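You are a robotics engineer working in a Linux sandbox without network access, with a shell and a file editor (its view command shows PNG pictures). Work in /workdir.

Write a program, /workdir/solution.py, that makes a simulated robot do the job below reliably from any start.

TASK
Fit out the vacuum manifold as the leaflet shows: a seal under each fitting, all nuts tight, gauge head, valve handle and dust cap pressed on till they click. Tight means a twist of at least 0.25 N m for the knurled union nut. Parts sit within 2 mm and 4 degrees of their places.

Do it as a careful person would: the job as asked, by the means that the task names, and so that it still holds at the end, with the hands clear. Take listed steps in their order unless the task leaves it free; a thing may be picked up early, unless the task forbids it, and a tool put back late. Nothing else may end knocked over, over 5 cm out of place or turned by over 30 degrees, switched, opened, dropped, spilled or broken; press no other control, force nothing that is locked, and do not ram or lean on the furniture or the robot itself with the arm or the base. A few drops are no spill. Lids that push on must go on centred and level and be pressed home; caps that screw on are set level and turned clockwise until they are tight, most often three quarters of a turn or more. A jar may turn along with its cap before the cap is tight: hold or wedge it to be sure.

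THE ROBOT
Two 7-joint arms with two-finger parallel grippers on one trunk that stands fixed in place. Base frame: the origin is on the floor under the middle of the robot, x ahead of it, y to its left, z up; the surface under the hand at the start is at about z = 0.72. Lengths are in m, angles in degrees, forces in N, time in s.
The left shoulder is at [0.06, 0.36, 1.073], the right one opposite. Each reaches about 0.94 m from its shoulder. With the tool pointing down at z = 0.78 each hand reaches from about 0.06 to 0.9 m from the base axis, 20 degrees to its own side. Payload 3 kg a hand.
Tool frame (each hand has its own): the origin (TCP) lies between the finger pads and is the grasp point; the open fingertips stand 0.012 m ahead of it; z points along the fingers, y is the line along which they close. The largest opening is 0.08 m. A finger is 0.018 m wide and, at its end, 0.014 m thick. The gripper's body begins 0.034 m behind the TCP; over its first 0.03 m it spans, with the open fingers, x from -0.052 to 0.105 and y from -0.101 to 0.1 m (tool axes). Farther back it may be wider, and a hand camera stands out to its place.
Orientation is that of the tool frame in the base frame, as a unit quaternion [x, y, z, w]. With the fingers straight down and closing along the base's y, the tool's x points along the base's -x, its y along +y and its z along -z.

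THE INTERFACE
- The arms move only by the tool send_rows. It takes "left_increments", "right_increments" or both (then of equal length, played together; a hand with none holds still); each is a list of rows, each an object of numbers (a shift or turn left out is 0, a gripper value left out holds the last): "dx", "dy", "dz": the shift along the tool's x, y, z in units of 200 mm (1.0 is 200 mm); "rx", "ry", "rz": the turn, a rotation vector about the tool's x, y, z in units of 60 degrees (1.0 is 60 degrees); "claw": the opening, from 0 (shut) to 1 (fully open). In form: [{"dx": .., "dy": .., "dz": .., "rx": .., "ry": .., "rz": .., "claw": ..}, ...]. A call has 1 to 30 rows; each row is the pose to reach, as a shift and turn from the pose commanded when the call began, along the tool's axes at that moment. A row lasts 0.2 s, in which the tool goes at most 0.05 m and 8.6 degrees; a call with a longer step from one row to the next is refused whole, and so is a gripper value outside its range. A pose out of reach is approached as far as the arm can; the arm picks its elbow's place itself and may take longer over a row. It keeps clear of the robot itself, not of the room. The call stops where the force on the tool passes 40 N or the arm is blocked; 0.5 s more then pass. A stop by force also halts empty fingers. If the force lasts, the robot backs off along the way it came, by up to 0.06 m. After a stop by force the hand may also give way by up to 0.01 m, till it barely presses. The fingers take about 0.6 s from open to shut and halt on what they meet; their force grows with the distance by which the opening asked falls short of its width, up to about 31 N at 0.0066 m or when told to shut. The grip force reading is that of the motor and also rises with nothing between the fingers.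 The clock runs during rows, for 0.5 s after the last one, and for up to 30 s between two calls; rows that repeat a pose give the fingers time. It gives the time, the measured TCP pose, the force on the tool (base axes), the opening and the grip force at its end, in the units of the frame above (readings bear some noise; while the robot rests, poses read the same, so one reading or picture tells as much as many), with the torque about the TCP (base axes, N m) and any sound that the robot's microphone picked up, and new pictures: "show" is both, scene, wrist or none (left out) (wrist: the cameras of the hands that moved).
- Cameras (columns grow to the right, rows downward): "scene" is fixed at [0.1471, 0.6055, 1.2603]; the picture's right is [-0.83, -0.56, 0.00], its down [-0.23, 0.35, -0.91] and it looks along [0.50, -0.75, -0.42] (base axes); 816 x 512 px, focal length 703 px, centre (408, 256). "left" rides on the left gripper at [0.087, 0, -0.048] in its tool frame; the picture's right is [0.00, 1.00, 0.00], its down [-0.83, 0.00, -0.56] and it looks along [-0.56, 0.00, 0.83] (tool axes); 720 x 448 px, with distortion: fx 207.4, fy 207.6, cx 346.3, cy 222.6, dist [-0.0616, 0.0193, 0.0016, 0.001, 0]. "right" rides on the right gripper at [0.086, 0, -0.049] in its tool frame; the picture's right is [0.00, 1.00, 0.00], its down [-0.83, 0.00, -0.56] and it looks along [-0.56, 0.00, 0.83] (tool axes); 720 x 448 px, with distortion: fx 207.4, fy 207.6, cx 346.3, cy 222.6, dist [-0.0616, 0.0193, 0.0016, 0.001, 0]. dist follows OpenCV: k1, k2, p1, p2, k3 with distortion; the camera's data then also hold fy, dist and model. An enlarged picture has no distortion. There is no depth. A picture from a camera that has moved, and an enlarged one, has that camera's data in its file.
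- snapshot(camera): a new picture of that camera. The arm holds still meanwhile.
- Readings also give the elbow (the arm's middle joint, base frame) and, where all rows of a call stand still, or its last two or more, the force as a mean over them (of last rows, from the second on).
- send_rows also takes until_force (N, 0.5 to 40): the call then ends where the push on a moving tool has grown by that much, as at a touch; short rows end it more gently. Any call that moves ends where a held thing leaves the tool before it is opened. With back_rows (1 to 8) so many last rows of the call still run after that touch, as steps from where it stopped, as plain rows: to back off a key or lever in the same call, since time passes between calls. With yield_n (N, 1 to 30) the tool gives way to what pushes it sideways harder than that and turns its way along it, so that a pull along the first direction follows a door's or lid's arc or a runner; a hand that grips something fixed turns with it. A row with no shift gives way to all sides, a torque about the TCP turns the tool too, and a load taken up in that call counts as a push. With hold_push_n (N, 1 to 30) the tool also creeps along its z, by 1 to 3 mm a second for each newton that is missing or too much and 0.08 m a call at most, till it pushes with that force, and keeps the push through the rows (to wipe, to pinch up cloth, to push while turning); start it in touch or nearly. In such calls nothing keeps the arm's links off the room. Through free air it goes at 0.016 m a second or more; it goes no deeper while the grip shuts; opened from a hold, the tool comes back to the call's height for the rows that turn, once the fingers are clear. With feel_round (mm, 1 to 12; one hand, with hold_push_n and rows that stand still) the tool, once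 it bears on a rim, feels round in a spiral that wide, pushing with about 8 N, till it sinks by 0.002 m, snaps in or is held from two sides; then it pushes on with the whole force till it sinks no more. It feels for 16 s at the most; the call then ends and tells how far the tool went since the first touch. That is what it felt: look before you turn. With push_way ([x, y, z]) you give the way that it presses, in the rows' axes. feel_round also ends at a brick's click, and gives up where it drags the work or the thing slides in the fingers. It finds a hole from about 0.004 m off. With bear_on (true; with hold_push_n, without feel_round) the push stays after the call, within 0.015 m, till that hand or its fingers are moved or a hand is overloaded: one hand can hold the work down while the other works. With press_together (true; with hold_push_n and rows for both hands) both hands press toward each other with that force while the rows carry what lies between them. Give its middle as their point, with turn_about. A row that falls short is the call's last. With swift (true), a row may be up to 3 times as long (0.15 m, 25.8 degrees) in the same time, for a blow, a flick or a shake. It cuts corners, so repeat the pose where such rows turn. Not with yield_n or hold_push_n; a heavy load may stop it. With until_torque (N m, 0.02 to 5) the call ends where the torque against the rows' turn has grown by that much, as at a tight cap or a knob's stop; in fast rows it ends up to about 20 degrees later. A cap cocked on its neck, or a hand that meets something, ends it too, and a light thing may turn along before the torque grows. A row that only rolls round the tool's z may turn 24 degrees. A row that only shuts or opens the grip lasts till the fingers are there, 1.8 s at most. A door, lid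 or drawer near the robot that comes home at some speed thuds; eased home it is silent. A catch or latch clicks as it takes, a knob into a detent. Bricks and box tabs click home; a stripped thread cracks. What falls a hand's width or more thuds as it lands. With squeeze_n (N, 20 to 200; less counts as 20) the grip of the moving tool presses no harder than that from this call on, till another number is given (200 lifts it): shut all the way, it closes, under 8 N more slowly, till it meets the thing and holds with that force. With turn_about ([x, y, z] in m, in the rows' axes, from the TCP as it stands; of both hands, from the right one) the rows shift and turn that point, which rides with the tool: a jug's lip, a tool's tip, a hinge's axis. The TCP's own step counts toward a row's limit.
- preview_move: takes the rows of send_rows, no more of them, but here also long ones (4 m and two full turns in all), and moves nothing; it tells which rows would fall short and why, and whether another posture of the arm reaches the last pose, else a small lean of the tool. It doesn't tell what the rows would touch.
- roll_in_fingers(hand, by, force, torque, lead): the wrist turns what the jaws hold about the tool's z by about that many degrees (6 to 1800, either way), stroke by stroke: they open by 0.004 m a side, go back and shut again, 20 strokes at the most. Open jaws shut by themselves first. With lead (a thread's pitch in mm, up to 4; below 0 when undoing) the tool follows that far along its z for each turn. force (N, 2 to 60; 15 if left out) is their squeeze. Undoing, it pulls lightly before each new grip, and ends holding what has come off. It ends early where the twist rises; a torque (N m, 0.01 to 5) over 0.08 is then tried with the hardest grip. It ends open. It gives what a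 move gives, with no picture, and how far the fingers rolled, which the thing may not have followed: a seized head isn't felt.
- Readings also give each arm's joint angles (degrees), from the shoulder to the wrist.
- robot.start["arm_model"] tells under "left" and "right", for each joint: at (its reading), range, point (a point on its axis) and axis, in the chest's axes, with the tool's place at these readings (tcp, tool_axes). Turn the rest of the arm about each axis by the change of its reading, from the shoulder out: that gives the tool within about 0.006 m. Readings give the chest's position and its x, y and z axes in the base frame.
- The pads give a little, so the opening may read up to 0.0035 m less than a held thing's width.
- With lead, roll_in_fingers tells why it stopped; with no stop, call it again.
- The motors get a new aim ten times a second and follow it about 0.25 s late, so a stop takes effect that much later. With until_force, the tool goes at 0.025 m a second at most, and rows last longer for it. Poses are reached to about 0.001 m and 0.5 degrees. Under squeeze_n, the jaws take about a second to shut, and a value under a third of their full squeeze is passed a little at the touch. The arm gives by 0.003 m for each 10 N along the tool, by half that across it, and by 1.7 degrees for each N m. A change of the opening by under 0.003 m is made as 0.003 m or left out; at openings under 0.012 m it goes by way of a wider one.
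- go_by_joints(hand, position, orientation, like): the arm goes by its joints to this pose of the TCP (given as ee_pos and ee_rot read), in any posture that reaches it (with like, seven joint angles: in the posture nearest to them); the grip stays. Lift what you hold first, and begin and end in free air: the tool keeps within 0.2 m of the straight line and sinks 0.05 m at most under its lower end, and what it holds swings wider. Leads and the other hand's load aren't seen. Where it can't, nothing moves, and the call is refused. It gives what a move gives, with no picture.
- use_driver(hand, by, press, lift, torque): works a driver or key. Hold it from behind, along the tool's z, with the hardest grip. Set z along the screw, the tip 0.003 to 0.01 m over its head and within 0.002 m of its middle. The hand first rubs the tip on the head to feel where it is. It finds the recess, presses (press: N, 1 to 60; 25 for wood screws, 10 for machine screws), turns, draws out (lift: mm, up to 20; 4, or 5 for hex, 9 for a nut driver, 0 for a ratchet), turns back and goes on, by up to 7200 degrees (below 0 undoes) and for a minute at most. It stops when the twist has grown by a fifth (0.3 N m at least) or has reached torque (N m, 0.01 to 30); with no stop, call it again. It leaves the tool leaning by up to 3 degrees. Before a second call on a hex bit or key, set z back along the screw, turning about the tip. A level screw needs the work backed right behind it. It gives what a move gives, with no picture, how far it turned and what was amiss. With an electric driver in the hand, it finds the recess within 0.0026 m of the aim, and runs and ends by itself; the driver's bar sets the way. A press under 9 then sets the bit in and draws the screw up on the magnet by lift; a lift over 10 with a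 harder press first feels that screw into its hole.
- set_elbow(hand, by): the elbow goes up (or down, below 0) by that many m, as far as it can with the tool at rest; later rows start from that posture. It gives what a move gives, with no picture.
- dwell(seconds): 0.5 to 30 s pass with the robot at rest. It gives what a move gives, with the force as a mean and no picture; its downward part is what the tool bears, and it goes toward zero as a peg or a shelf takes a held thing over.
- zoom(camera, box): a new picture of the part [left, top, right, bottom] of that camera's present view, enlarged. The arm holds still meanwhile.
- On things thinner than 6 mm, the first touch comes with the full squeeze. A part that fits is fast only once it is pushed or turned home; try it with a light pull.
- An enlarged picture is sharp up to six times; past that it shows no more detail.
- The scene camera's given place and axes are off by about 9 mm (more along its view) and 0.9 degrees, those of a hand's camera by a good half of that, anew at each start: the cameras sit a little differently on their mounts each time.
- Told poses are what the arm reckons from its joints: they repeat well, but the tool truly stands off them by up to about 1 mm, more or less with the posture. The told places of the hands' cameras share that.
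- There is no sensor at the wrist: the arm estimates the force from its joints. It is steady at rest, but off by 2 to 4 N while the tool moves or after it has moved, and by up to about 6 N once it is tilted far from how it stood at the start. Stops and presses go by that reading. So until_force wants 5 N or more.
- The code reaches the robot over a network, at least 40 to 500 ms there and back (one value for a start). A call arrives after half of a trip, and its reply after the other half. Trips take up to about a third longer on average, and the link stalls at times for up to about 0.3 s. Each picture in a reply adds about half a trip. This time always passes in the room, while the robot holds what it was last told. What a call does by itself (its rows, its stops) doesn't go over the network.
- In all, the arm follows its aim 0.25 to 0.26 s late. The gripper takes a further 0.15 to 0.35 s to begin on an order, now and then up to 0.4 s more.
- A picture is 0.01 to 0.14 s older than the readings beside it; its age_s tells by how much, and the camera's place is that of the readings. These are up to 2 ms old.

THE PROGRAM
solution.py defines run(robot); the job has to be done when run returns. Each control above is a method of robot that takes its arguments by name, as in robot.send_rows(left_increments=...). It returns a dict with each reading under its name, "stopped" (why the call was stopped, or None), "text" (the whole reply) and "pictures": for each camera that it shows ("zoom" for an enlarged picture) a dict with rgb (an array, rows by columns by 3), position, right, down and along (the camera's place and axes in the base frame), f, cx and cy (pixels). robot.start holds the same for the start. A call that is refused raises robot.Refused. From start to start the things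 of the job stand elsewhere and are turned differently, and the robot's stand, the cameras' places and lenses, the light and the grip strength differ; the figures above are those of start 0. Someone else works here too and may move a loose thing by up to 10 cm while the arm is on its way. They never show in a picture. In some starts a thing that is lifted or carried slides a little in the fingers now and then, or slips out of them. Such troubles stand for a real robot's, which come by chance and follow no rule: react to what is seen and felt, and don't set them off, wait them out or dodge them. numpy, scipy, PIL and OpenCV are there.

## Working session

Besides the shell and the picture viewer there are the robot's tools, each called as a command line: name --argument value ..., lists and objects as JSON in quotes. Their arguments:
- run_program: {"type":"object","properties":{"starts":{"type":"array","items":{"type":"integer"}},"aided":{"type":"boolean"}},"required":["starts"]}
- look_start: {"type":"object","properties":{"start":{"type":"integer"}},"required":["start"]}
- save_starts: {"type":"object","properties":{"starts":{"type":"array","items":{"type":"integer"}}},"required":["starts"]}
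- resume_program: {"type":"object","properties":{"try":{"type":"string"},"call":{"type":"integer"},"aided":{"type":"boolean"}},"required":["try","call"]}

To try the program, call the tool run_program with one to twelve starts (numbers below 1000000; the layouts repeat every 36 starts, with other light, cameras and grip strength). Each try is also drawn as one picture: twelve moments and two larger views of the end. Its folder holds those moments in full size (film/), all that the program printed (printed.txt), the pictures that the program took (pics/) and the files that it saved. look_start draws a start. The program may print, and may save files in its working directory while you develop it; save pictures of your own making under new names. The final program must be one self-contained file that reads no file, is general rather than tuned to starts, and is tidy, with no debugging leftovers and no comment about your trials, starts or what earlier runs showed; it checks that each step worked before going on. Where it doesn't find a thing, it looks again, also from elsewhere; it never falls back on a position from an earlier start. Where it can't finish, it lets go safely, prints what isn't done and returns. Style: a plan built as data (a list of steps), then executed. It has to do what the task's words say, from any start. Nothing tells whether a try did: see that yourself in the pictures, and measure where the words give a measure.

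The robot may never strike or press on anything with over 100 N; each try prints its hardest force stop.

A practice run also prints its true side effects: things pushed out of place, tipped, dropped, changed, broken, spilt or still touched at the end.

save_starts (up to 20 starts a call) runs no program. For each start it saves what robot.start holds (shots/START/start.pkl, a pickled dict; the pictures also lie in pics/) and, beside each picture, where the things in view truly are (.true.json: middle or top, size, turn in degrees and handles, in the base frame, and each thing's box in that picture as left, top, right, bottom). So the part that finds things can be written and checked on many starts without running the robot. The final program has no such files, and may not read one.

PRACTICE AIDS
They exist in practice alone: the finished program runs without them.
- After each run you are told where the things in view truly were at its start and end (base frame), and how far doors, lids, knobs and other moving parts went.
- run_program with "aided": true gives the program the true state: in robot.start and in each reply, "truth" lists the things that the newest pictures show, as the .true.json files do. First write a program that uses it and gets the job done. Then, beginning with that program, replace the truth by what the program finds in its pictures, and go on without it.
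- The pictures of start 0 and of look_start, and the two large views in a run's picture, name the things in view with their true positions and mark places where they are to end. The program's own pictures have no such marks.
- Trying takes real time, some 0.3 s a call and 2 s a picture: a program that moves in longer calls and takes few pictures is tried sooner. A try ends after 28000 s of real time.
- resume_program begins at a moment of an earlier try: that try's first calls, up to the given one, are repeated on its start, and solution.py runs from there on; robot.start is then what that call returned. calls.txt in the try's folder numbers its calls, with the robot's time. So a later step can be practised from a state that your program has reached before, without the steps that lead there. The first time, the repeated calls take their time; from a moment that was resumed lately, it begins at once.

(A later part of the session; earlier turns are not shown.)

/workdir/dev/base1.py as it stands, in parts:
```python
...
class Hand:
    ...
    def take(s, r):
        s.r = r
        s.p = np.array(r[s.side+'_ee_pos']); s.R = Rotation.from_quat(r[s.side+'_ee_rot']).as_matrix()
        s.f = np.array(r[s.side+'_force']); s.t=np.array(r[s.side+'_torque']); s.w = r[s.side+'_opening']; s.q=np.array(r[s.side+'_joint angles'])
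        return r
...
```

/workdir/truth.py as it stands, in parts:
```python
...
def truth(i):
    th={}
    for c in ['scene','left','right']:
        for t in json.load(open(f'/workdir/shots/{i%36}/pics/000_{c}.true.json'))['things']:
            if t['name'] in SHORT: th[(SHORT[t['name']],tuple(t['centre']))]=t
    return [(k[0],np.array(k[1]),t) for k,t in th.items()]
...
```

View /workdir/v/a.png

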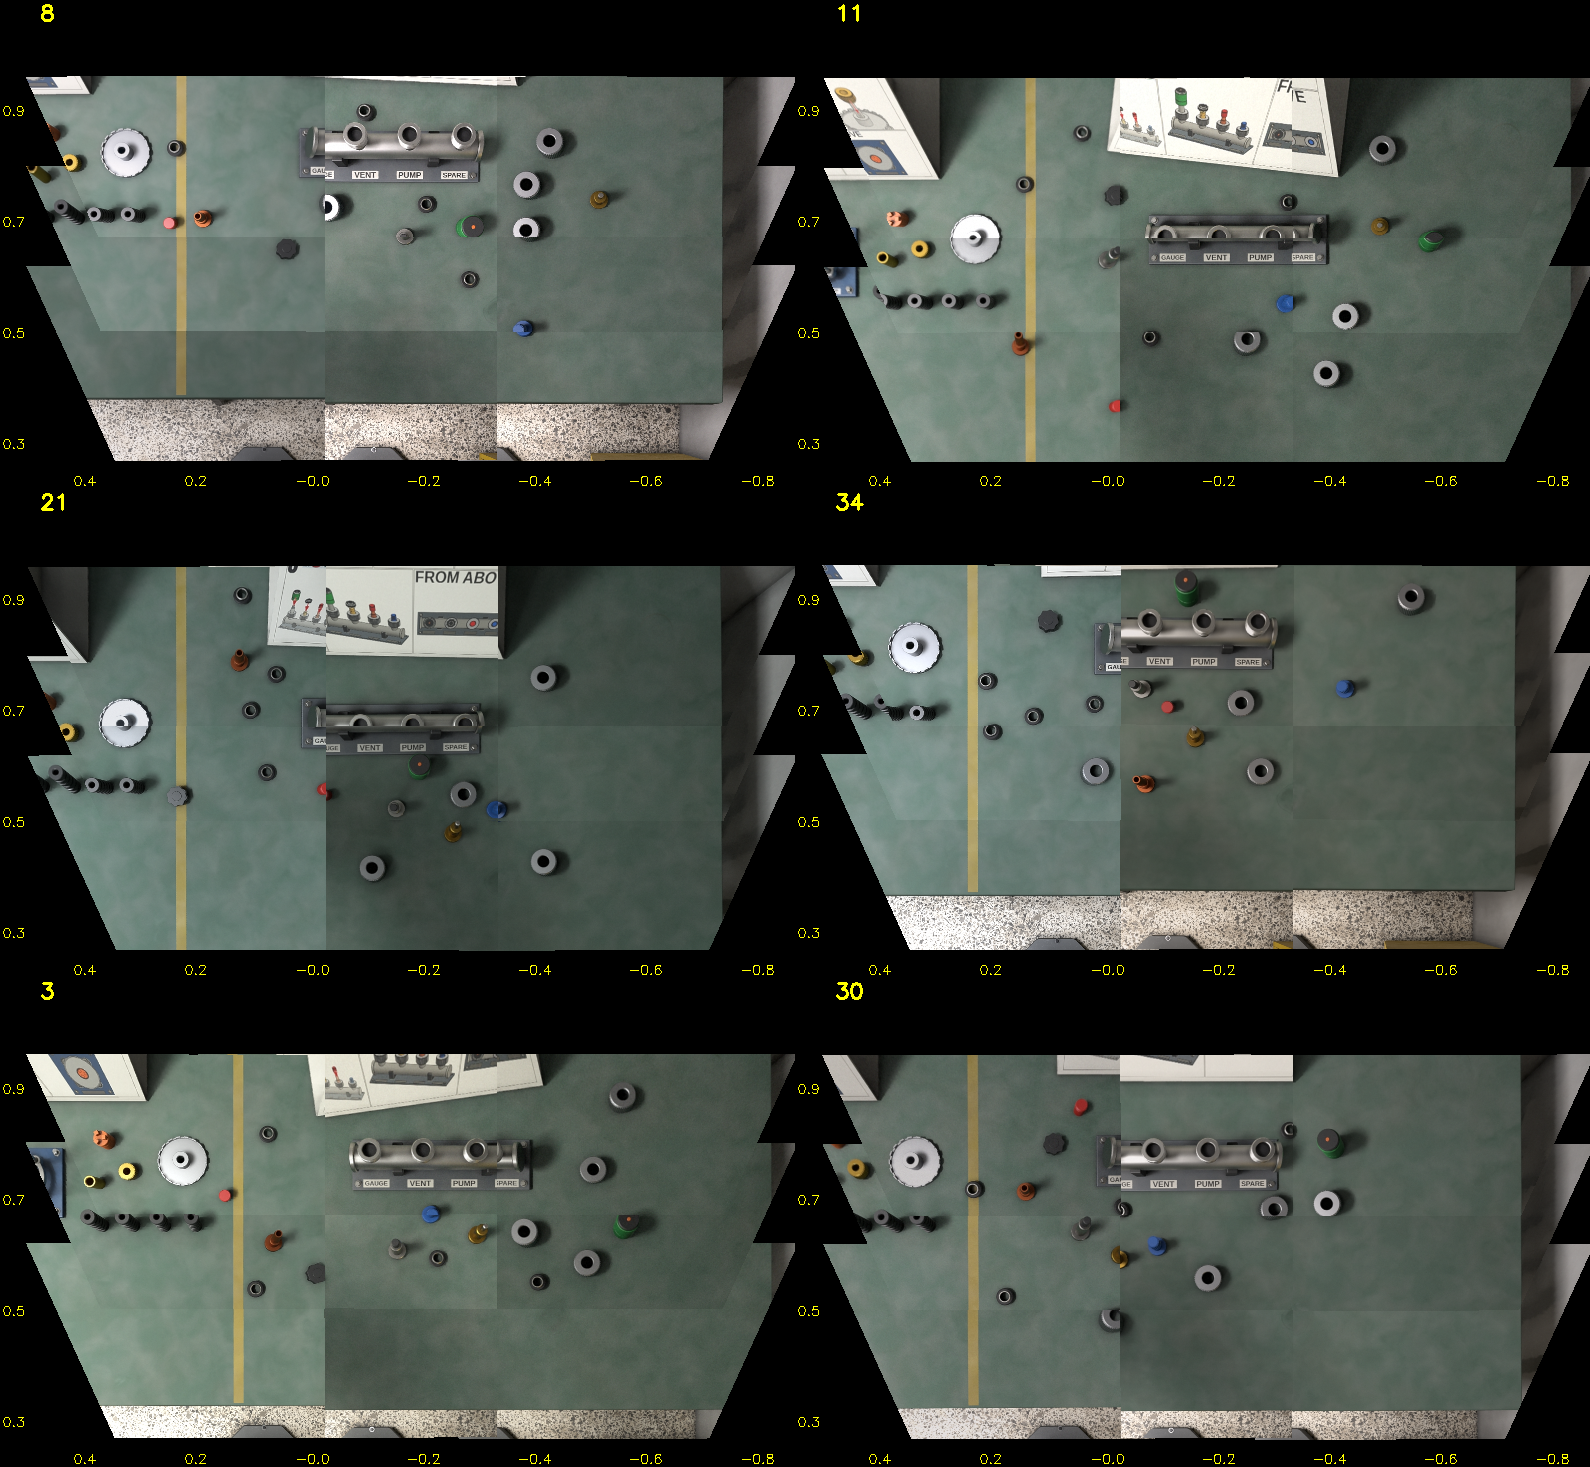

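```bash
cd /workdir && cat > src/a_head.py <<'E'
"""Fit out the vacuum manifold: four seals, four fittings, four union nuts and three push-on tops.

Every part is a turned shape, so it is found by laying its outline on the edges in the hand cameras' pictures.
Grasps and paths are checked against a height map of the bench. The job itself is the list that plan() returns.
"""
import copy
import itertools
from dataclasses import dataclass, field

import cv2
import numpy as np
from scipy.optimize import least_squares
from scipy.spatial import ConvexHull, cKDTree
from scipy.spatial.transform import Rotation

MM = 0.001
AHEAD, LEFT, UP = np.eye(3)
TABLE = 0.72


class Trouble(Exception):
    """Something did not go as planned; the step is taken up again from what can be seen."""


def unit(v):
    v = np.asarray(v, float)
    return v / np.linalg.norm(v, axis=-1, keepdims=True)


def spin(vector):
    """The rotation matrix of a rotation vector given in degrees."""
    return Rotation.from_rotvec(vector, degrees=True).as_matrix()


def angle_between(a, b):
    return float(np.degrees(np.arctan2(np.linalg.norm(np.cross(a, b)), np.dot(a, b))))


def across(axis):
    """Two unit vectors square to the axis and to each other."""
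    u = unit(np.cross(axis, LEFT if abs(axis[1]) < 0.8 else AHEAD))
    return u, np.cross(axis, u)


def bearing(degrees):
    """The level unit vector at that angle from straight ahead."""
    a = np.radians(degrees)
    return np.stack([np.cos(a), np.sin(a), np.zeros_like(a)], axis=-1)


def apart(a, b):
    """The distance between points as seen from above."""
    return np.linalg.norm((np.asarray(a) - np.asarray(b))[..., :2], axis=-1)


def lattice(*ways):
    """All shifts made of steps along some directions; each way is (direction, reach, step)."""
    shifts = np.zeros((1, 3))
    for direction, reach, step in ways:
        count = int(round(reach / step))
        shifts = (shifts[:, None] + np.arange(-count, count + 1)[:, None] * step * np.asarray(direction, float)).reshape(-1, 3)
    return shifts

E
cat > src/b_shape.py <<'E'

# ---------------------------------------------------------------- the parts' shapes

class Shape:
    """A turned body. Each section is a closed line of (radius, height) in mm; a third entry marks a crisp or a lobed rim."""

    CELL = 0.1 * MM

    def __init__(self, *sections):
        self.sections = sections
        lines = [np.array([p[:2] for p in section], float) * MM for section in sections]
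        self.corners = np.vstack(lines)
        self.rims = [(p[0] * MM, p[1] * MM, p[2] == LOBED) for section in sections for p in section if len(p) > 2]
        self.radius, self.height = self.corners.max(axis=0)
        self.lowest = self.corners[:, 1].min()
        self.middle = (self.height + self.lowest) / 2
        self.phase = 0.0
        solid = np.zeros((np.array([self.height - self.lowest, self.radius]) / self.CELL).astype(int) + 3, np.uint8)
        for line in lines:
            cv2.fillPoly(solid, [np.round((line - [0, self.lowest]) / self.CELL + [0, 1]).astype(np.int32)], 1)
        self.solid = cv2.erode(solid, np.ones((3, 3), np.uint8)).astype(bool)
        sides = [(a, b) for line in lines for a, b in zip(line, np.roll(line, -1, axis=0))]
        self.walls = [(a, b) for a, b in sides if b[1] - a[1] > 2.5 * MM and min(a[0], b[0]) > 0]
        rings = np.vstack([np.linspace(a, b, int(np.linalg.norm(b - a) / MM) + 2)[1:] for a, b in sides])
        self.skin = np.vstack([r * bearing(np.linspace(0, 360, int(2 * np.pi * r / MM) + 2)) + h * UP for r, h in rings])

    def under(self, other, height):
        """This shape with another one set on it at that height."""
        return Shape(*self.sections, *([(p[0], p[1] + height / MM, *p[2:]) for p in section] for section in other.sections))

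    def variants(self, count):
        """The shape at several turns of its lobes, if it has any."""
        if not any(lobed for _, _, lobed in self.rims):
            return [self]
        shapes = [copy.copy(self) for _ in range(count)]
        for k, shape in enumerate(shapes):
            shape.phase = 2 * np.pi * k / count
        return shapes

    def surface(self, base, axis):
        return base + self.skin @ np.array([*across(axis), axis])

    def lift(self, axis):
        """How high the base is when the shape rests on a level surface with this axis."""
        return float(np.max(self.corners[:, 0] * np.hypot(axis[0], axis[1]) - self.corners[:, 1] * axis[2]))

    def hides(self, base, axis, points, eye):
        """Which of the points this body hides from the eye."""
        ray = unit(eye - points)
        start = points - base
        reach = np.hypot(self.radius, self.height - self.middle)
        nearest = np.sum((self.middle * axis - start) * ray, axis=1)
        first = np.maximum(nearest - reach, 0.35 * MM)
        steps = first[:, None] + np.maximum(nearest + reach - first, 0)[:, None] * np.linspace(0, 1, 48) ** 1.5
        h = (start @ axis)[:, None] + steps * (ray @ axis)[:, None]
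        squared = np.sum(start ** 2, axis=1)[:, None] + 2 * steps * np.sum(start * ray, axis=1)[:, None] + steps ** 2
        r = np.sqrt(np.maximum(squared - h * h, 0))
        row = np.clip((h - self.lowest) / self.CELL + 1.5, 0, self.solid.shape[0] - 1).astype(int)
        col = np.minimum(r / self.CELL + 0.5, self.solid.shape[1] - 1).astype(int)
        return self.solid[row, col].any(axis=1)

    def screen(self, base, axis):
        return lambda points, eye: self.hides(base, axis, points, eye)

    def outline(self, base, axis, eye, step):
        """Points about a step apart, with their tangents, along the rims and flanks that the eye sees."""
        u, v = across(axis)
        points, tangents = [], []
        for r, h, lobed in self.rims:
            a = np.linspace(0, 2 * np.pi, max(12, int(2 * np.pi * r / step)), endpoint=False)[:, None]
            out, wave = np.cos(a) * u + np.sin(a) * v, LOBES * a + self.phase
            points.append(base + h * axis + (r + lobed * LOBE_RISE * (1 + np.cos(wave))) * out)
            tangents.append(unit(r * (np.cos(a) * v - np.sin(a) * u) - lobed * LOBE_RISE * LOBES * np.sin(wave) * out))
        rise = (eye - base) @ axis
        off = np.linalg.norm(eye - base - rise * axis) + 1e-9
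        u = (eye - base - rise * axis) / off
        v = np.cross(axis, u)
        for (r0, h0), (r1, h1) in self.walls:
            cos = (r0 + (r1 - r0) / (h1 - h0) * (rise - h0)) / off
            if abs(cos) < 0.9:
                count = max(2, int((h1 - h0) / step))
                t = (np.arange(count)[:, None] + 0.5) / count
                for side in (-1, 1):
                    out = cos * u + side * np.sqrt(1 - cos * cos) * v
                    run = (r1 - r0) * out + (h1 - h0) * axis
                    points.append(base + r0 * out + h0 * axis + t * run)
                    tangents.append(np.tile(unit(run), (count, 1)))
        points, tangents = np.vstack(points), np.vstack(tangents)
        seen = ~self.hides(base, axis, points, eye)
        return points[seen], tangents[seen]


@dataclass
class Kind:
    name: str
    shape: Shape
    tint: tuple       # log(red / green) and log(blue / green), against the table's
    width: float      # mm across, where the pads hold it
    holds: tuple      # mm over its base at which it may be held, the best first
    pad_floor: float  # mm over its base that the pads stay above
    lying: float      # degrees that its axis leans when it lies on its side


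RIM, LOBED = "rim", "lobed"
LOBES, LOBE_RISE = 8, 1.1 * MM
FLANGE = [(0, 4.5), (10.5, 4.5), (10.5, 0.8, RIM), (11.3, 0, RIM), (15, 0), (15.5, 0.5, RIM), (15.5, 6.4, RIM), (15, 7, RIM)]
PORT = Shape([(10.35, -14), (16, -14), (16, -12.5), (17, -11.75, RIM), (17, -1.4, RIM), (16.1, -0.5, RIM), (15.55, 0, RIM),
              (11.3, 0, RIM), (10.35, -1.1, RIM)])
SEAL = Kind("seal", Shape([
    (7.95, 0.5), (8.4, 0), (9.25, 0), (10.05, 1, RIM), (10.05, 4), (13.35, 4), (15.05, 6, RIM), (13.35, 8, RIM), (10.05, 8, RIM),
    (10.05, 11, RIM), (9.25, 12, RIM), (8.4, 12), (7.95, 11.5, RIM)]), (0.2, 0.1), 30, (6,), 1, 90)
SENSOR = Kind("sensor tube", Shape(FLANGE + [
    (9.5, 7, RIM), (9.5, 39, RIM), (8.5, 40, RIM), (6, 40.5, RIM), (6, 53, RIM), (5, 54, RIM), (0, 54)]),
    (0.2, 0.1), 19, (27, 21, 33), 9.5, 79.6)
VALVE = Kind("vent valve", Shape(FLANGE + [
    (9.5, 7, RIM), (9.5, 31, RIM), (8.5, 32, RIM), (4, 32.4, RIM), (4, 47, RIM), (3, 48, RIM), (0, 48)]),
    (0.5, -0.5), 19, (23, 19, 27), 9.5, 74.2)
BARB = Kind("hose barb", Shape(FLANGE + [
    (9.5, 7, RIM), (9.5, 23, RIM), (8.5, 24, RIM), (6.9, 24.3, RIM), (5.9, 30), (6.9, 30.3, RIM), (5.9, 36), (6.9, 36.3, RIM),
    (5.9, 42), (6.9, 42.3, RIM), (5.9, 48), (6.9, 48.3, RIM), (5.8, 54, RIM), (4.25, 54, RIM), (4.25, 44), (0, 44)]),
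    (0.8, -0.3), 19, (19,), 9.5, 78.5)
STUB = Kind("blanking stub", Shape(FLANGE + [
    (8.5, 7, RIM), (8.5, 16), (9.3, 16), (9.3, 33.5), (8.4, 33.5, RIM), (7.85, 34, RIM), (0, 34)]),
    (-0.3, 0.6), 19, (24, 20, 29), 9.5, 77)
NUT = Kind("union nut", Shape([
    (18.5, 0, RIM), (21.4, 0), (22, 0.6, RIM), (22, 2), (22.7, 2), (22.7, 20.5), (22, 20.5), (22, 21.75, RIM), (20.95, 22.8, RIM),
    (11.1, 22.8, RIM), (10.15, 21.85, RIM), (10.15, 19.6, RIM), (18.5, 19)]), (0.2, 0.1), 45.5, (12, 16, 19), 2, 90)
HEAD = Kind("gauge head", Shape([
    (0, 13), (6.3, 13), (6.3, 0, RIM), (18.6, 0), (19, 0.35, RIM), (19, 13.1, RIM), (18.6, 14), (19, 14.75, RIM), (19, 38.6, RIM),
    (18, 39.8, RIM), (17.55, 40.5), (17.55, 42.15, RIM), (16.05, 43.7, RIM), (3.05, 44, RIM), (2.45, 44.8, RIM), (0, 44.8)]),
    (0.0, 0.0), 38, (26, 20, 34), 2, 90)
HANDLE = Kind("valve handle", Shape([
    (0, 11), (4.2, 11), (4.2, 0, RIM), (9, 0, RIM), (9, 3), (15.5, 3, LOBED), (15.5, 5), (15.5, 7), (15.5, 9), (15.5, 11), (15.5, 13),
    (15.5, 13.5, LOBED), (15.4, 14, RIM), (8.5, 14, RIM), (8, 15, RIM), (0, 15)]), (0.2, 0.1), 35.5, (8.5, 11), 1.5, 90)
CAP = Kind("dust cap", Shape([
    (0, 16), (7, 16), (7, 0, RIM), (9.7, 0), (10.3, 0.65, RIM), (10.3, 16, RIM), (10, 17), (10.3, 18), (10.3, 18.75, RIM),
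    (9.05, 20, RIM), (0, 20)]), (0.9, 0.1), 20.6, (11, 15), 2, 90)
STOCK = 4 * [SEAL, NUT] + [SENSOR, VALVE, BARB, STUB, HEAD, HANDLE, CAP]

E
cat > src/c_view.py <<'E'

# ---------------------------------------------------------------- pictures

@dataclass
class Fit:
    shape: Shape
    base: np.ndarray
    axis: np.ndarray
    score: float = 0.0  # the share of the visible outline that lies on edges
    share: float = 1.0  # the share of the outline that is visible

    @property
    def centre(self):
        return self.base + self.shape.middle * self.axis

    def turned(self, axis):
        return Fit(self.shape, self.centre - self.shape.middle * axis, axis)


class View:
    """An enlarged picture from a hand camera, with its edges. Screens tell which points are hidden in it."""

    def __init__(self, picture, mount, screens=()):
        self.rgb, self.screens = picture["rgb"], list(screens)
        self.f, self.centre = picture["f"], np.array([picture["cx"], picture["cy"]]) - 0.5
        self.told_axes = Rotation.from_matrix(np.array([picture[k] for k in ("right", "down", "along")]).T).as_matrix()
        self.told_eye = np.array(picture["position"], float)
        self.size = np.array(self.rgb.shape[1::-1])
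        self.remount(mount)
        self.find_edges()

    def remount(self, mount):
        """Correct the told camera pose by a shift and a turn in the camera's own axes."""
        self.eye = self.told_eye + self.told_axes @ mount[:3]
        self.axes = self.told_axes @ spin(mount[3:])

    def logs(self, blur):
        return np.log(cv2.GaussianBlur(self.rgb.astype(np.float32), (0, 0), blur) + 30)

    def find_edges(self):
        image = self.logs(0.9)
        gx = cv2.Scharr(image, -1, 1, 0, scale=1 / 32)
        gy = cv2.Scharr(image, -1, 0, 1, scale=1 / 32)
        xx, yy, xy = (gx * gx).sum(2), (gy * gy).sum(2), (gx * gy).sum(2)
        strength = np.sqrt(np.hypot(xx - yy, 2 * xy))
        angle = 0.5 * np.arctan2(2 * xy, xx - yy)
        floor = max(0.008, 2.6 * float(np.percentile(strength, 35)))
        nx, ny = np.cos(angle), np.sin(angle)
        cols, rows = np.meshgrid(*(np.arange(n, dtype=np.float32) for n in self.size))
        ahead = cv2.remap(strength, cols + nx, rows + ny, cv2.INTER_LINEAR, borderValue=9)
        behind = cv2.remap(strength, cols - nx, rows - ny, cv2.INTER_LINEAR, borderValue=9)
        crest = (strength > floor) & (strength >= ahead) & (strength > behind)
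        s, a, b = strength[crest], ahead[crest], behind[crest]
        self.normals = np.column_stack([nx[crest], ny[crest]]).astype(float)
        self.edges = np.column_stack([cols[crest], rows[crest]]) + self.normals * (0.5 * (a - b) / (2 * s - a - b))[:, None]
        self.weights = s * s / (s * s + (1.8 * floor) ** 2)
        self.tree = cKDTree(self.edges)
        self.grain = np.zeros(strength.shape + (2,), np.float32)
        self.grain[crest] = self.weights[:, None] * np.column_stack([np.cos(2 * angle[crest]), np.sin(2 * angle[crest])])
        self.blurred = (None, None)

    def project(self, points):
        local = (points - self.eye) @ self.axes
        return local[..., :2] / np.maximum(local[..., 2:], 1e-3) * self.f + self.centre

    def on_level(self, pixels, z):
        flat = (np.asarray(pixels, float) - self.centre) / self.f
        rays = np.concatenate([flat, np.ones(flat.shape[:-1] + (1,))], axis=-1) @ self.axes.T
        return self.eye + rays * ((z - self.eye[2]) / np.minimum(rays[..., 2:], -0.05))

    def shows(self, points, margin=2):
        pixels = self.project(points)
        return np.all((pixels >= margin) & (pixels <= self.size - 1 - margin), axis=-1)

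    def clear(self, points, screens=()):
        """Which points are in the picture and not hidden."""
        keep = self.shows(points)
        for screen in (*self.screens, *screens):
            keep[keep] = ~screen(points[keep], self.eye)
        return keep

    def pixel(self, point):
        """The size of a pixel at a point."""
        return max((point - self.eye) @ self.axes[:, 2], 0.02) / self.f

    def trace(self, fit, step, screens=()):
        """A part's outline where the picture can show it: points, pixels, normals, and the share that is left."""
        points, tangents = fit.shape.outline(fit.base, fit.axis, self.eye, step)
        keep = self.clear(points, screens)
        pixels = self.project(points[keep])
        run = self.project(points[keep] + 1e-5 * tangents[keep]) - pixels
        run /= np.linalg.norm(run, axis=1, keepdims=True) + 1e-12
        return points[keep], pixels, run[:, ::-1] * [-1, 1], float(keep.mean())

    def match(self, pixels, normals, gate):
        """For each outline point, how far along its normal the nearest edge of like direction lies, and its weight."""
        far, index = self.tree.query(pixels, k=10, distance_upper_bound=gate + 1.0)
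        index = np.minimum(index, len(self.edges) - 1)
        far = np.where(np.abs(np.einsum("nkc,nc->nk", self.normals[index], normals)) > 0.92, far, np.inf)
        rows, best = np.arange(len(pixels)), far.argmin(axis=1)
        chosen = index[rows, best]
        gap = np.sum((self.edges[chosen] - pixels) * normals, axis=1)
        return gap, np.isfinite(far[rows, best]) * np.clip(1 - (gap / gate) ** 2, 0, 1) ** 2 * self.weights[chosen]

    def sweep(self, fit, shifts, blur, screens=()):
        """The shift of a part at which edges of like direction, blurred by so many pixels, best cover its outline."""
        points, _, normals, share = self.trace(fit, max(1.5 * MM, 4 * self.pixel(fit.base)), screens)
        if len(points) < 12:
            return Fit(fit.shape, fit.base, fit.axis, 0.0, share)
        if self.blurred[0] != blur:
            self.blurred = blur, cv2.GaussianBlur(self.grain, (0, 0), blur) * (2.5 * blur)
        wanted = np.column_stack([normals[:, 0] ** 2 - normals[:, 1] ** 2, 2 * normals[:, 0] * normals[:, 1]]).astype(np.float32)
        local = ((points - self.eye) @ self.axes).astype(np.float32)
        scores = []
        for chunk in np.array_split((shifts @ self.axes).astype(np.float32), len(shifts) // 1000 + 1):
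            scale = np.float32(self.f) / np.maximum(local[:, 2] + chunk[:, 2:], 1e-3)
            cols, rows = ((local[:, k] + chunk[:, k:k + 1]) * scale + np.float32(self.centre[k]) for k in (0, 1))
            found = cv2.remap(self.blurred[1], cols, rows, cv2.INTER_LINEAR)
            scores.append(np.clip(found[..., 0] * wanted[:, 0] + found[..., 1] * wanted[:, 1], -0.3, 1.0).mean(axis=1))
        scores = np.concatenate(scores)
        return Fit(fit.shape, fit.base + shifts[scores.argmax()], fit.axis, float(scores.max()), share)

    def colour(self, fit):
        """The median log colour of a part's visible surface."""
        points = fit.shape.surface(fit.base, fit.axis)[::7]
        points = points[self.clear(points, [fit.shape.screen(fit.base, fit.axis)])]
        cols, rows = np.round(self.project(points)).astype(int).T
        return np.median(np.log(self.rgb[rows, cols] + 30.0), axis=0) if len(points) else np.zeros(3)


def settle(views, fit, ways, turns=(), screens=(), gates=(3.0, 2.2, 1.6, 1.2, 1.2)):
    """Draw a part's outline onto the nearest edges. Ways and turns are the shifts and rotation vectors that it may well take."""
    ways, turns = np.reshape(ways, (-1, 3)), np.radians(np.reshape(turns, (-1, 3)))
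    moved = np.zeros(len(ways) + len(turns))
    for gate in gates:
        stiffness, pull, weights, shares = np.eye(len(moved)), -moved, [], []
        for view in views:
            points, pixels, normals, share = view.trace(fit, max(0.7 * MM, 2.5 * view.pixel(fit.base)), screens)
            shares.append(share)
            if len(points) < 12:
                continue
            gap, weight = view.match(pixels, normals, gate)
            motions = [*ways, *(np.cross(turn, points - fit.centre) for turn in turns)]
            slopes = np.array([np.sum((view.project(points + 0.01 * m) - pixels) * normals, axis=1) / 0.01 for m in motions])
            stiffness, pull = stiffness + slopes * weight @ slopes.T / 1.5 ** 2, pull + slopes * weight @ gap / 1.5 ** 2
            weights.append(weight)
        if not weights:
            return Fit(fit.shape, fit.base, fit.axis, 0.0, 0.0)
        change = np.linalg.solve(stiffness, pull)
        moved += change
        axis = spin(np.degrees(change[len(ways):] @ turns)) @ fit.axis
        fit = Fit(fit.shape, fit.centre + change[:len(ways)] @ ways - fit.shape.middle * axis, axis,
                  float(np.concatenate(weights).mean()), max(shares))
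    return fit


def best(fits):
    return max(fits, key=lambda fit: fit.score * min(1.0, 0.3 + fit.share * 1.4))


def locate(view, fit, ways, turns=(), screens=()):
    """Fit a part that may have shifted by up to each of the ways, and turned by about each of the turns."""
    pixel = view.pixel(fit.centre)
    sight = unit(fit.centre - view.eye)
    reaches = np.linalg.norm(ways, axis=1)
    directions = np.array(ways) / reaches[:, None]
    seen = np.maximum(np.linalg.norm(np.cross(directions, sight), axis=1), fit.shape.radius / np.linalg.norm(fit.centre - view.eye))
    blur = max(1.5, round(float(np.max(reaches * seen)) / pixel / 24, 1))
    shifts = lattice(*zip(directions, reaches, 1.4 * blur * pixel / seen))
    axes = [spin(np.array(signs) @ np.reshape(turns, (-1, 3))) @ fit.axis for signs in itertools.product((0, -1, 1), repeat=len(turns))]
    fit = best(view.sweep(Fit(shape, fit.base, fit.axis).turned(axis), shifts, blur, screens)
               for axis in axes for shape in fit.shape.variants(3))
    shifts = lattice(*zip(directions, np.minimum(reaches, 1.5 * blur * pixel / seen), 1.2 * pixel / seen))
    fit = best(view.sweep(Fit(shape, fit.base, fit.axis), shifts, 1.2, screens) for shape in fit.shape.variants(8))
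    return settle([view], fit, ways, turns, screens)


def level(reach):
    return [reach * AHEAD, reach * LEFT]


def facing(view, point, reach, depth):
    """Ways across and along the line of sight."""
    sight = unit(point - view.eye)
    return [reach * way for way in across(sight)] + [depth * sight]

E
cat > vis.py <<'E'
import glob,pickle,json,time
for _f in sorted(glob.glob('/workdir/src/*.py')): exec(compile(open(_f).read(),_f,'exec'))
np.set_printoptions(precision=4, suppress=True, linewidth=170)
K=dict(seal=SEAL,sensor=SENSOR,valve=VALVE,barb=BARB,stub=STUB,nut=NUT,head=HEAD,handle=HANDLE,cap=CAP)
def draw(view,fits,k=1,crop=None,gamma=0.8,screens=()):
    im=(255*(view.rgb[...,::-1]/255.)**gamma).astype(np.uint8)
    im=cv2.resize(im,None,fx=k,fy=k,interpolation=cv2.INTER_CUBIC)
    allp=[]
    for f in fits:
        p,px,n,_=view.trace(f,max(0.7*MM,3*view.pixel(f.base)),screens)
        if not len(p): continue
        g,w=view.match(px,n,1.2); allp.append(px)
        for q,ww in zip(px,w):
            cv2.circle(im,tuple(np.round(((q+0.5)*k-0.5)*8).astype(int)),8 if k>1 else 5,(0,255,0) if ww>0.2 else (255,0,255),-1,cv2.LINE_AA,3)
    if crop:
        c=((np.vstack(allp).min(0)+np.vstack(allp).max(0))/2*k)
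        im=cv2.getRectSubPix(im,crop,tuple(float(x) for x in c))
    return im
def tile(ims,cols,out):
    ims=list(ims)
    while len(ims)%cols: ims.append(np.zeros_like(ims[0]))
    cv2.imwrite(out,np.vstack([np.hstack(ims[i:i+cols]) for i in range(0,len(ims),cols)]))
def surveys():
    return {int(f.split('start')[1].split('/')[0]):f for f in sorted(glob.glob('/workdir/runs/00[68]_start*/survey.pkl'),key=lambda f:int(f.split('start')[1].split('/')[0]))}
E
cat > t8.py <<'E'
from vis import *
from truth import truth
mounts={}; stats={}
for i,f in surveys().items():
    D=pickle.load(open(f,'rb')); T=truth(i)
    for side in ('left','right'):
        V=[View(z,np.zeros(6)) for s,z,r in D if s==side]; obs=[]
        for v in V:
            for n,c,t in T:
                g=Fit(K[n].shape,np.array([c[0],c[1],TABLE]),UP)
                if n in('nut','seal','head','cap','valve') and v.shows(g.centre,30):
                    ft=locate(v,g,level(0.018))
                    if ft.score>0.25: obs.append((v,g.centre+UP*g.shape.middle*0.6,v.project(ft.centre+UP*g.shape.middle*0.6)))
        def res(x):
            for v in V: v.remount(np.r_[x[:3]*MM,x[3:]])
            return np.r_[np.concatenate([v.project(P)-px for v,P,px in obs]),x[:3]/6,x[3:]/0.5]
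        s=least_squares(res,np.zeros(6),loss='cauchy'); res(s.x); mounts[i,side]=np.r_[s.x[:3]*MM,s.x[3:]]
        for v in V:
            tab=np.median(v.logs(1)[::4,::4].reshape(-1,3),axis=0)
            for n,c,t in T:
                g=Fit(K[n].shape,np.array([c[0],c[1],TABLE]),UP)
                if v.shows(g.centre,30):
                    ft=locate(v,g,level(0.003)); col=v.colour(ft)-tab
                    stats.setdefault(n,[]).append([ft.score,col[0]-col[1],col[2]-col[1],col[1],tab[0]-tab[1],tab[2]-tab[1]])
    print(i,end=' ',flush=True)
pickle.dump(mounts,open('mounts.pkl','wb')); print()
print(np.std([m*[1e3,1e3,1e3,1,1,1] for m in mounts.values()],axis=0))
for n,s in stats.items(): print(n,len(s),*[np.percentile(np.array(s)[:,k],[2,15,50,85,98]).round(2) for k in range(4)])
print(np.percentile(np.array(stats['nut'])[:,4:],[2,15,50,85,98],axis=0).T)
E
time python3 t8.py
```

```text
0 1 2 3 4 5 6 7 8 9 10 11 14 17 21 22 23 24 30 31 34 
[3.2961 3.2534 5.7903 0.2286 0.2569 0.2802]
cap 54 [0.44 0.52 0.58 0.63 0.67] [0.36 0.49 0.72 0.91 0.95] [-0.01  0.01  0.02  0.03  0.04] [-0.71 -0.65 -0.52 -0.41 -0.35]
seal 204 [0.39 0.47 0.52 0.6  0.65] [0.05 0.07 0.09 0.1  0.12] [0.02 0.04 0.05 0.07 0.08] [-0.68 -0.6  -0.47 -0.34 -0.22]
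sensor 51 [0.4  0.45 0.53 0.58 0.66] [0.04 0.06 0.08 0.09 0.12] [-0.01  0.    0.02  0.03  0.04] [-0.5  -0.42 -0.3  -0.15 -0.09]
stub 58 [0.42 0.48 0.52 0.58 0.63] [-0.34 -0.31 -0.25 -0.14 -0.06] [0.32 0.39 0.45 0.5  0.51] [-0.54 -0.44 -0.27 -0.16 -0.13]
nut 223 [0.38 0.43 0.47 0.52 0.55] [0.04 0.05 0.07 0.09 0.1 ] [0.02 0.04 0.05 0.06 0.07] [-0.4  -0.28 -0.17 -0.08  0.  ]
handle 56 [0.31 0.38 0.41 0.45 0.52] [0.09 0.09 0.1  0.11 0.12] [0.06 0.07 0.08 0.09 0.1 ] [-0.74 -0.59 -0.42 -0.15 -0.02]
barb 44 [0.36 0.41 0.49 0.55 0.58] [0.43 0.47 0.5  0.53 0.57] [-0.28 -0.24 -0.21 -0.2  -0.16] [-0.92 -0.82 -0.72 -0.62 -0.54]
head 55 [0.44 0.51 0.56 0.61 0.64] [-0.34 -0.29 -0.19 -0.08 -0.01] [-0.29 -0.24 -0.16 -0.04  0.02] [-0.51 -0.43 -0.33 -0.15 -0.1 ]
valve 60 [0.43 0.51 0.57 0.63 0.66] [0.22 0.23 0.25 0.26 0.3 ] [-0.47 -0.44 -0.4  -0.36 -0.34] [-0.54 -0.42 -0.36 -0.27 -0.19]
[[-0.1448 -0.1276 -0.0998 -0.0828 -0.0698]
 [-0.1099 -0.0941 -0.0754 -0.058  -0.0482]]
real	0m36.934s
user	0m36.507s
sys	0m0.685s
```

```bash
cd /workdir && python3 - <<'E'
import re
s=open('src/b_shape.py').read()
for old,new in (('(0.2, 0.1), 30','GREY, 30'),('(0.2, 0.1), 19','GREY, 19'),('(0.5, -0.5), 19','(0.25, -0.4), 19'),('(0.8, -0.3), 19','(0.5, -0.21), 19'),('(-0.3, 0.6), 19','(-0.25, 0.45), 19'),('(0.2, 0.1), 45.5','GREY, 45.5'),('(0.0, 0.0), 38','(-0.19, -0.16), 38'),('(0.2, 0.1), 35.5','GREY, 35.5'),('(0.9, 0.1), 20.6','(0.72, 0.02), 20.6')):
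    assert old in s; s=s.replace(old,new)
s=s.replace('''LOBES, LOBE_RISE''','''GREY = (0.08, 0.045)
LOBES, LOBE_RISE''')
s=s.replace('''    lying: float      # degrees that its axis leans when it lies on its side
''','''    lying: float      # degrees that its axis leans when it lies on its side

    def likeness(self, tint):
        """How well a tint, paler or deeper, matches this kind's."""
        own, seen = np.subtract(self.tint, GREY), np.subtract(tint, GREY)
        depth = np.clip(seen @ own / (own @ own + 1e-9), 0.35, 1.8)
        return float(np.exp(-np.sum((seen - depth * own) ** 2) / (0.12 + 0.15 * depth * np.linalg.norm(own)) ** 2))

    def resting_axes(self):
        """Upright, upside down, and on its side in many directions."""
        lean = np.radians(self.lying)
        return [UP, -UP, *(np.sin(lean) * bearing(np.arange(0, 360, 15.0)) + np.cos(lean) * UP)]
''')
s=s.replace('@dataclass\nclass Kind','@dataclass(eq=False)\nclass Kind')
open('src/b_shape.py','w').write(s)
s=open('src/c_view.py').read()
s=s.replace('''    def colour(self, fit):
        """The median log colour of a part's visible surface."""
        points = fit.shape.surface(fit.base, fit.axis)[::7]
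        points = points[self.clear(points, [fit.shape.screen(fit.base, fit.axis)])]
        cols, rows = np.round(self.project(points)).astype(int).T
        return np.median(np.log(self.rgb[rows, cols] + 30.0), axis=0) if len(points) else np.zeros(3)
''','''    def tint(self, fit, screens=()):
        """The tint of a part's visible surface."""
        points = fit.shape.surface(fit.base, fit.axis)[::13]
        points = points[self.clear(points, [fit.shape.screen(fit.base, fit.axis), *screens])]
        if not len(points):
            return GREY
        cols, rows = np.round(self.project(points)).astype(int).T
        red, green, blue = np.median(np.log(self.rgb[rows, cols] + 30.0), axis=0) - self.camera.table
        return red - green, blue - green
''')
s=s.replace('''class View:
''','''@dataclass
class Camera:
    mount: np.ndarray = field(default_factory=lambda: np.zeros(6))  # its shift and turn from where it is told to be
    table: np.ndarray = None                                        # the log colour that the table has in its pictures


class View:
''')
s=s.replace('''    def __init__(self, picture, mount, screens=()):
        self.rgb, self.screens = picture["rgb"], list(screens)''','''    def __init__(self, picture, camera, screens=()):
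        self.rgb, self.camera, self.screens = picture["rgb"], camera, list(screens)''').replace("self.remount(mount)\n        self.find","self.remount(camera.mount)\n        self.find")
open('src/c_view.py','w').write(s)
E
cat > src/d_bench.py <<'E'

# ---------------------------------------------------------------- the bench

PITCH = 78.5 * MM
PORT_TOP = TABLE + 76 * MM
SPOT = 48 * MM


@dataclass(eq=False)
class Part:
    kind: Kind
    fit: Fit = None    # where it is; None while it is lost or in a hand
    port: int = None   # the port that it is fitted to


class Relief:
    """Heights over the bench, on a grid of millimetres."""

    ORIGIN = np.array([0.15, -0.95])
    SIZE = (1050, 1550)

    def __init__(self, heights):
        self.heights = heights

    @classmethod
    def grid(cls, every=1):
        xs, ys = (cls.ORIGIN[k] + np.arange(0, cls.SIZE[k], every) * MM for k in (0, 1))
        return np.stack(np.broadcast_arrays(xs[:, None], ys, TABLE), axis=-1).astype(np.float32)

    def cells(self, points):
        return tuple(np.clip((points[..., k] - self.ORIGIN[k]) / MM + 0.5, 0, self.SIZE[k] - 1).astype(int) for k in (0, 1))

    def at(self, points):
        return self.heights[self.cells(points)]

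    def add(self, fit):
        points = fit.shape.surface(fit.base, fit.axis)
        np.maximum.at(self.heights, self.cells(points), points[:, 2].astype(np.float32))

    def widened(self, margin):
        size = 2 * round(margin / MM) + 1
        return Relief(cv2.dilate(self.heights, cv2.getStructuringElement(cv2.MORPH_ELLIPSE, (size, size))))

    def screen(self, points, eye):
        ray = unit(eye - points)
        steps = points[:, None] + ray[:, None] * np.linspace(4 * MM, 0.15, 40)[:, None]
        return np.any((self.at(steps) > steps[..., 2] + 2 * MM) & (steps[..., 2] < eye[2]), axis=1)


class Bench:
    """What stands where: the manifold, the leaflets, other people's things, and the parts of the job."""

    def __init__(self, ports):
        self.ports = ports
        self.along = unit(ports[0] - ports[-1])
        self.front = np.cross(UP, self.along)
        self.parts = [Part(kind) for kind in STOCK]
        self.fixed = self.manifold()
        self.strange = np.zeros(Relief.SIZE, bool)

    def manifold(self):
        offset = Relief.grid() - self.ports.mean(axis=0).astype(np.float32)
        along, front = np.abs(offset @ self.along) / MM, offset @ self.front / MM

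        def tube(radius, length):
            return (33 + np.sqrt(np.maximum(radius ** 2 - front ** 2, 0))) * (np.abs(front) <= radius) * (along <= length)

        heights = 6.0 * (along <= 161) * (front <= 52) * (front >= -39)
        heights = np.maximum(heights, 11 * (np.abs(along - 150) <= 6) * ((np.abs(front - 42) <= 6) | (np.abs(front + 29) <= 6)))
        heights = np.maximum(heights, 33 * (np.abs(along - 78) <= 10) * (np.abs(front) <= 28))
        heights = np.maximum(heights, np.maximum(tube(20, 155), tube(24, 156) * (along >= 147)))
        relief = Relief((TABLE + heights * MM).astype(np.float32))
        for port in self.ports:
            relief.add(Fit(PORT, port, UP))
        return relief

    def relief(self, without=(), strange=0.075):
        """The bench with the parts on it. Strange things are taken to be so high."""
        relief = Relief(np.maximum(self.fixed.heights, np.float32(TABLE) + self.strange * np.float32(strange)))
        for part in self.parts:
            if part.fit and part not in without:
                relief.add(part.fit)
        return relief

    def loose(self):
        return [part for part in self.parts if part.fit and part.port is None]

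    def note_leaflets(self, views):
        """A big white patch is a leaflet: a board that leans back from its near edge."""
        grid = Relief.grid(3)
        white, seen = np.zeros((2, *grid.shape[:2]))
        for view in views:
            above = view.logs(1.0) - view.camera.table
            mask = ((above.min(axis=2) > 0.3) & (cv2.GaussianBlur(np.abs(view.grain).sum(axis=2), (0, 0), 5) < 0.15)).astype(np.uint8)
            mask = cv2.morphologyEx(mask, cv2.MORPH_CLOSE, np.ones((7, 7), np.uint8))
            white += cv2.remap(mask, view.project(grid).astype(np.float32), None, cv2.INTER_NEAREST) * view.shows(grid)
            seen += view.shows(grid)
        behind = (grid - self.ports[0]) @ self.front < -0.05
        mask = cv2.morphologyEx(((white > 0.6 * seen) & behind).astype(np.uint8), cv2.MORPH_OPEN, np.ones((3, 3), np.uint8))
        count, labels, stats, _ = cv2.connectedComponentsWithStats(cv2.dilate(mask, np.ones((5, 5), np.uint8)))
        self.feet = []
        for label in range(1, count):
            if stats[label, cv2.CC_STAT_AREA] * (3 * MM) ** 2 > 0.005:
                self.add_board(grid[(labels == label) & (mask > 0)].astype(float))

    def add_board(self, patch):
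        hull = patch[ConvexHull(patch[:, :2]).vertices]
        runs = np.roll(hull, -1, axis=0) - hull
        backs = np.cross(UP, unit(runs))
        k = np.argmax(np.linalg.norm(runs, axis=1) * (backs @ self.front < -0.8))
        foot = patch[(patch - hull[k]) @ backs[k] < 0.02]
        reach = (foot - hull[k]) @ unit(runs[k])
        offset = Relief.grid() - hull[k].astype(np.float32)
        along, back = offset @ unit(runs[k]), offset @ backs[k] + 3 * MM
        inside = (along > reach.min() - 4 * MM) & (along < reach.max() + 4 * MM) & (back > 0) & (back < 0.2)
        self.feet.append((hull[k] + reach.min() * unit(runs[k]), hull[k] + reach.max() * unit(runs[k])))
        np.maximum(self.fixed.heights, TABLE + inside * np.minimum(2.1 * back + 3 * MM, 0.27), out=self.fixed.heights, casting="unsafe")

    def note_strangers(self, views):
        """Mark what differs from the table in every picture, is no painted line, and is none of the known things."""
        grid = Relief.grid(2)
        odd, yellow, seen = np.zeros((3, *grid.shape[:2]))
        for view in views:
            image = view.logs(1.0)
            ground = cv2.resize(cv2.medianBlur(cv2.resize(view.rgb, None, fx=0.25, fy=0.25, interpolation=cv2.INTER_AREA), 41), tuple(view.size))
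            red, green, blue = (image - np.log(ground + 30.0)).transpose(2, 0, 1)
            differs = (green > 0.25) | (green < -0.3) | (np.hypot(red - green, blue - green) > 0.2)
            differs = cv2.morphologyEx(differs.astype(np.uint8), cv2.MORPH_CLOSE, np.ones((9, 9), np.uint8))
            pixels, shown = view.project(grid).astype(np.float32), view.shows(grid)
            odd += cv2.remap(differs, pixels, None, cv2.INTER_NEAREST) * shown
            yellow += cv2.remap((red - blue > 0.25).astype(np.uint8), pixels, None, cv2.INTER_NEAREST) * shown
            seen += shown
        paint = cv2.morphologyEx((yellow > 0.3 * seen).astype(np.uint8), cv2.MORPH_CLOSE, np.ones((31, 1), np.uint8))
        paint = cv2.dilate(cv2.morphologyEx(paint, cv2.MORPH_OPEN, np.ones((101, 1), np.uint8)), np.ones((7, 7), np.uint8))
        known = self.relief().widened(14 * MM).heights[::2, ::2] > TABLE + MM
        mask = ((odd > 0.7 * seen) & ~known & (paint == 0)).astype(np.uint8)
        mask = cv2.morphologyEx(mask, cv2.MORPH_OPEN, np.ones((6, 6), np.uint8))
        self.strange = cv2.resize(mask, Relief.SIZE[::-1], interpolation=cv2.INTER_NEAREST) > 0


def busy_spots(views, z, takes, wanted=None):
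    """The middles of the squares on a level in which there are edges, each with the views that show it from nearest."""
    spots = {}
    for view in views:
        points = view.on_level(view.edges, z + 8 * MM)
        counts = view.weights if wanted is None else view.weights * wanted(view, points)
        squares, which = np.unique(np.floor(points[:, :2] / SPOT).astype(int), axis=0, return_inverse=True)
        for square, count in zip(squares, np.bincount(which.ravel(), counts)):
            middle = np.append((square + 0.5) * SPOT, z)
            if count * view.pixel(middle) > 12 * MM and view.shows(middle):
                whole = view.shows(middle, SPOT / view.pixel(middle))
                spots.setdefault(tuple(square), []).append((apart(view.eye, middle) - whole, middle, view))
    return [(middle, view) for shown in spots.values() for _, middle, view in sorted(shown, key=lambda s: s[0])[:takes]]


def scan(spots, shape, axes, keep):
    """The best distinct places for a shape that rests on the spots' level with one of the axes: pairs of fit and view."""
    found = []
    for (middle, view), axis in itertools.product(spots, axes):
        step = max(2.6 * view.pixel(middle), 2 * MM)
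        shifts = lattice((AHEAD, SPOT / 2 + MM, step), (LEFT, SPOT / 2 + MM, step))
        base = middle + UP * (shape.lift(axis) + shape.lowest) - shape.middle * axis * [1, 1, 0]
        blur = round(step / view.pixel(middle) / 1.3 * 2) / 2
        found.append((best(view.sweep(Fit(variant, base, axis), shifts, blur) for variant in shape.variants(3)), view))
    chosen = []
    for fit, view in sorted(found, key=lambda pair: -pair[0].score * pair[0].share):
        if len(chosen) < keep and not any(apart(fit.centre, other.centre) < 6 * MM and fit.axis @ other.axis > 0.95 for other, _ in chosen):
            chosen.append((fit, view))
    return chosen


def find_ports(views):
    """The tops of the four ports, from the gauge's end, which is on the left of one who reads the labels."""
    fits = [settle([view], fit, level(3 * MM)) for fit, view in scan(busy_spots(views, PORT_TOP, 1), PORT, [UP], 20)]
    rows = []
    for first, last in itertools.permutations(fits, 2):
        if first.base[1] > last.base[1] and abs(apart(first.base, last.base) - 3 * PITCH) < 0.015:
            row = np.linspace(first.base, last.base, 4)
            scores = [max((fit.score for fit in fits if apart(fit.base, port) < 8 * MM), default=0) for port in row]
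            rows.append((sum(scores), row))
    score, row = max(rows, key=lambda pair: pair[0], default=(0, None))
    return row if score > 0.9 else None


def identify(bench, views, parts, spots, upright):
    """Give each of the parts the best free place at which the pictures show a thing of its kind."""
    screens = [bench.relief(parts, 0).screen]
    sightings = []
    for kind in dict.fromkeys(part.kind for part in parts):
        for fit, view in scan(spots, kind.shape, [UP] if upright else kind.resting_axes(), 8 + 2 * STOCK.count(kind)):
            turns = [] if abs(fit.axis[2]) > 0.9 else [8 * UP]
            fit = locate(view, fit, level(3 * MM), turns, screens)
            if fit.score > 0.2 and fit.share > 0.3:
                fit = settle([other for other in views if other.shows(fit.centre)], fit, level(2 * MM), turns, screens, (2.0, 1.5, 1.5))
                sightings.append((fit.score * kind.likeness(view.tint(fit, screens)), kind, fit))
    for score, kind, fit in sorted(sightings, key=lambda s: -s[0]):
        waiting = [part for part in parts if part.kind is kind and not part.fit]
        free = all(apart(fit.centre, other.fit.centre) > 0.7 * (fit.shape.radius + other.fit.shape.radius) for other in bench.loose())
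        bench.log.append((kind.name, round(score, 2), fit.base.round(3), bool(waiting), free))
        if waiting and free and score > 0.27:
            waiting[0].fit = fit

E
cat > t9.py <<'E'
from vis import *
from truth import truth
import sys
M=pickle.load(open('mounts.pkl','rb')); ims=[]
for i,f in surveys().items():
    if len(sys.argv)>1 and str(i) not in sys.argv[1:]: continue
    D=pickle.load(open(f,'rb')); T=truth(i); cams={s:Camera(M[i,s]) for s in ('left','right')}
    t=time.time(); V=[View(z,cams[s]) for s,z,r in D]
    for c in cams.values(): c.table=np.median(np.vstack([v.logs(1)[::4,::4].reshape(-1,3) for v in V if v.camera is c]),axis=0)
    P=find_ports([v for v in V if v.camera is cams['right']]); t1=time.time()
    b=Bench(P); b.log=[]; b.note_leaflets(V); t2=time.time()
    rel=b.fixed
    spots=busy_spots(V,TABLE,2,lambda v,p:(rel.at(p)<TABLE+MM))
    identify(b,V,b.parts,spots,True); t3=time.time(); b.note_strangers(V)
    miss=[n for n,c,_ in T if not any(p.fit and p.kind is K[n] and apart(p.fit.base,c)<0.004 for p in b.parts)]
    extra=[(p.kind.name,p.fit.base[:2].round(3)) for p in b.parts if p.fit and not any(p.kind is K[n] and apart(p.fit.base,c)<0.004 for n,c,_ in T)]
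    acc=[l[1] for l in b.log if l[3] and l[4] and l[1]>0.27]; rej=max([l for l in b.log if l[4] and not(l[3] and l[1]>0.27)],key=lambda l:l[1],default=None)
    print(i,'%.0f %.0f %.0f %.0fs'%(t1-t,t2-t1,t3-t2,time.time()-t3),len(spots),'pitch %.1f'%(apart(P[0],P[3])/3/MM),'n',len(b.loose()),'miss',miss,'extra',extra,'low',min(acc),'rej',rej and rej[:3],'feet',[(a[:2].round(2).tolist(),round(float(apart(a,c)),2)) for a,c in b.feet],flush=True)
    h=b.relief().heights; im=cv2.applyColorMap(np.clip(np.sqrt(np.maximum(h-TABLE,0)/0.27)*255,0,255).astype(np.uint8),cv2.COLORMAP_TURBO)[::-1,::-1]
    im=cv2.resize(im,(400,271),interpolation=cv2.INTER_AREA); cv2.putText(im,str(i),(5,20),0,0.6,(255,255,255),2); ims.append(im)
tile(ims,4,'v/a.png')
E
python3 t9.py 0 1 8 11
```

```text
0 1 1 15 1s 492 pitch 78.2 n 15 miss [] extra [] low 0.39 rej ('sensor tube', 0.14, array([0.661, 0.281, 0.72 ])) feet [([0.89, 0.46], 0.04), ([0.93, -0.05], 0.27)]
1 1 1 16 1s 530 pitch 78.2 n 15 miss [] extra [] low 0.45 rej None feet [([0.82, -0.08], 0.27), ([0.89, 0.03], 0.35)]
8 1 1 16 1s 477 pitch 77.8 n 15 miss [] extra [] low 0.4 rej None feet []
11 1 1 17 1s 557 pitch 78.4 n 15 miss [] extra [] low 0.39 rej ('seal', 0.16, array([0.575, 0.392, 0.72 ])) feet [([0.79, 0.36], 0.04), ([0.82, -0.14], 0.28), ([0.89, -0.02], 0.39)]
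```

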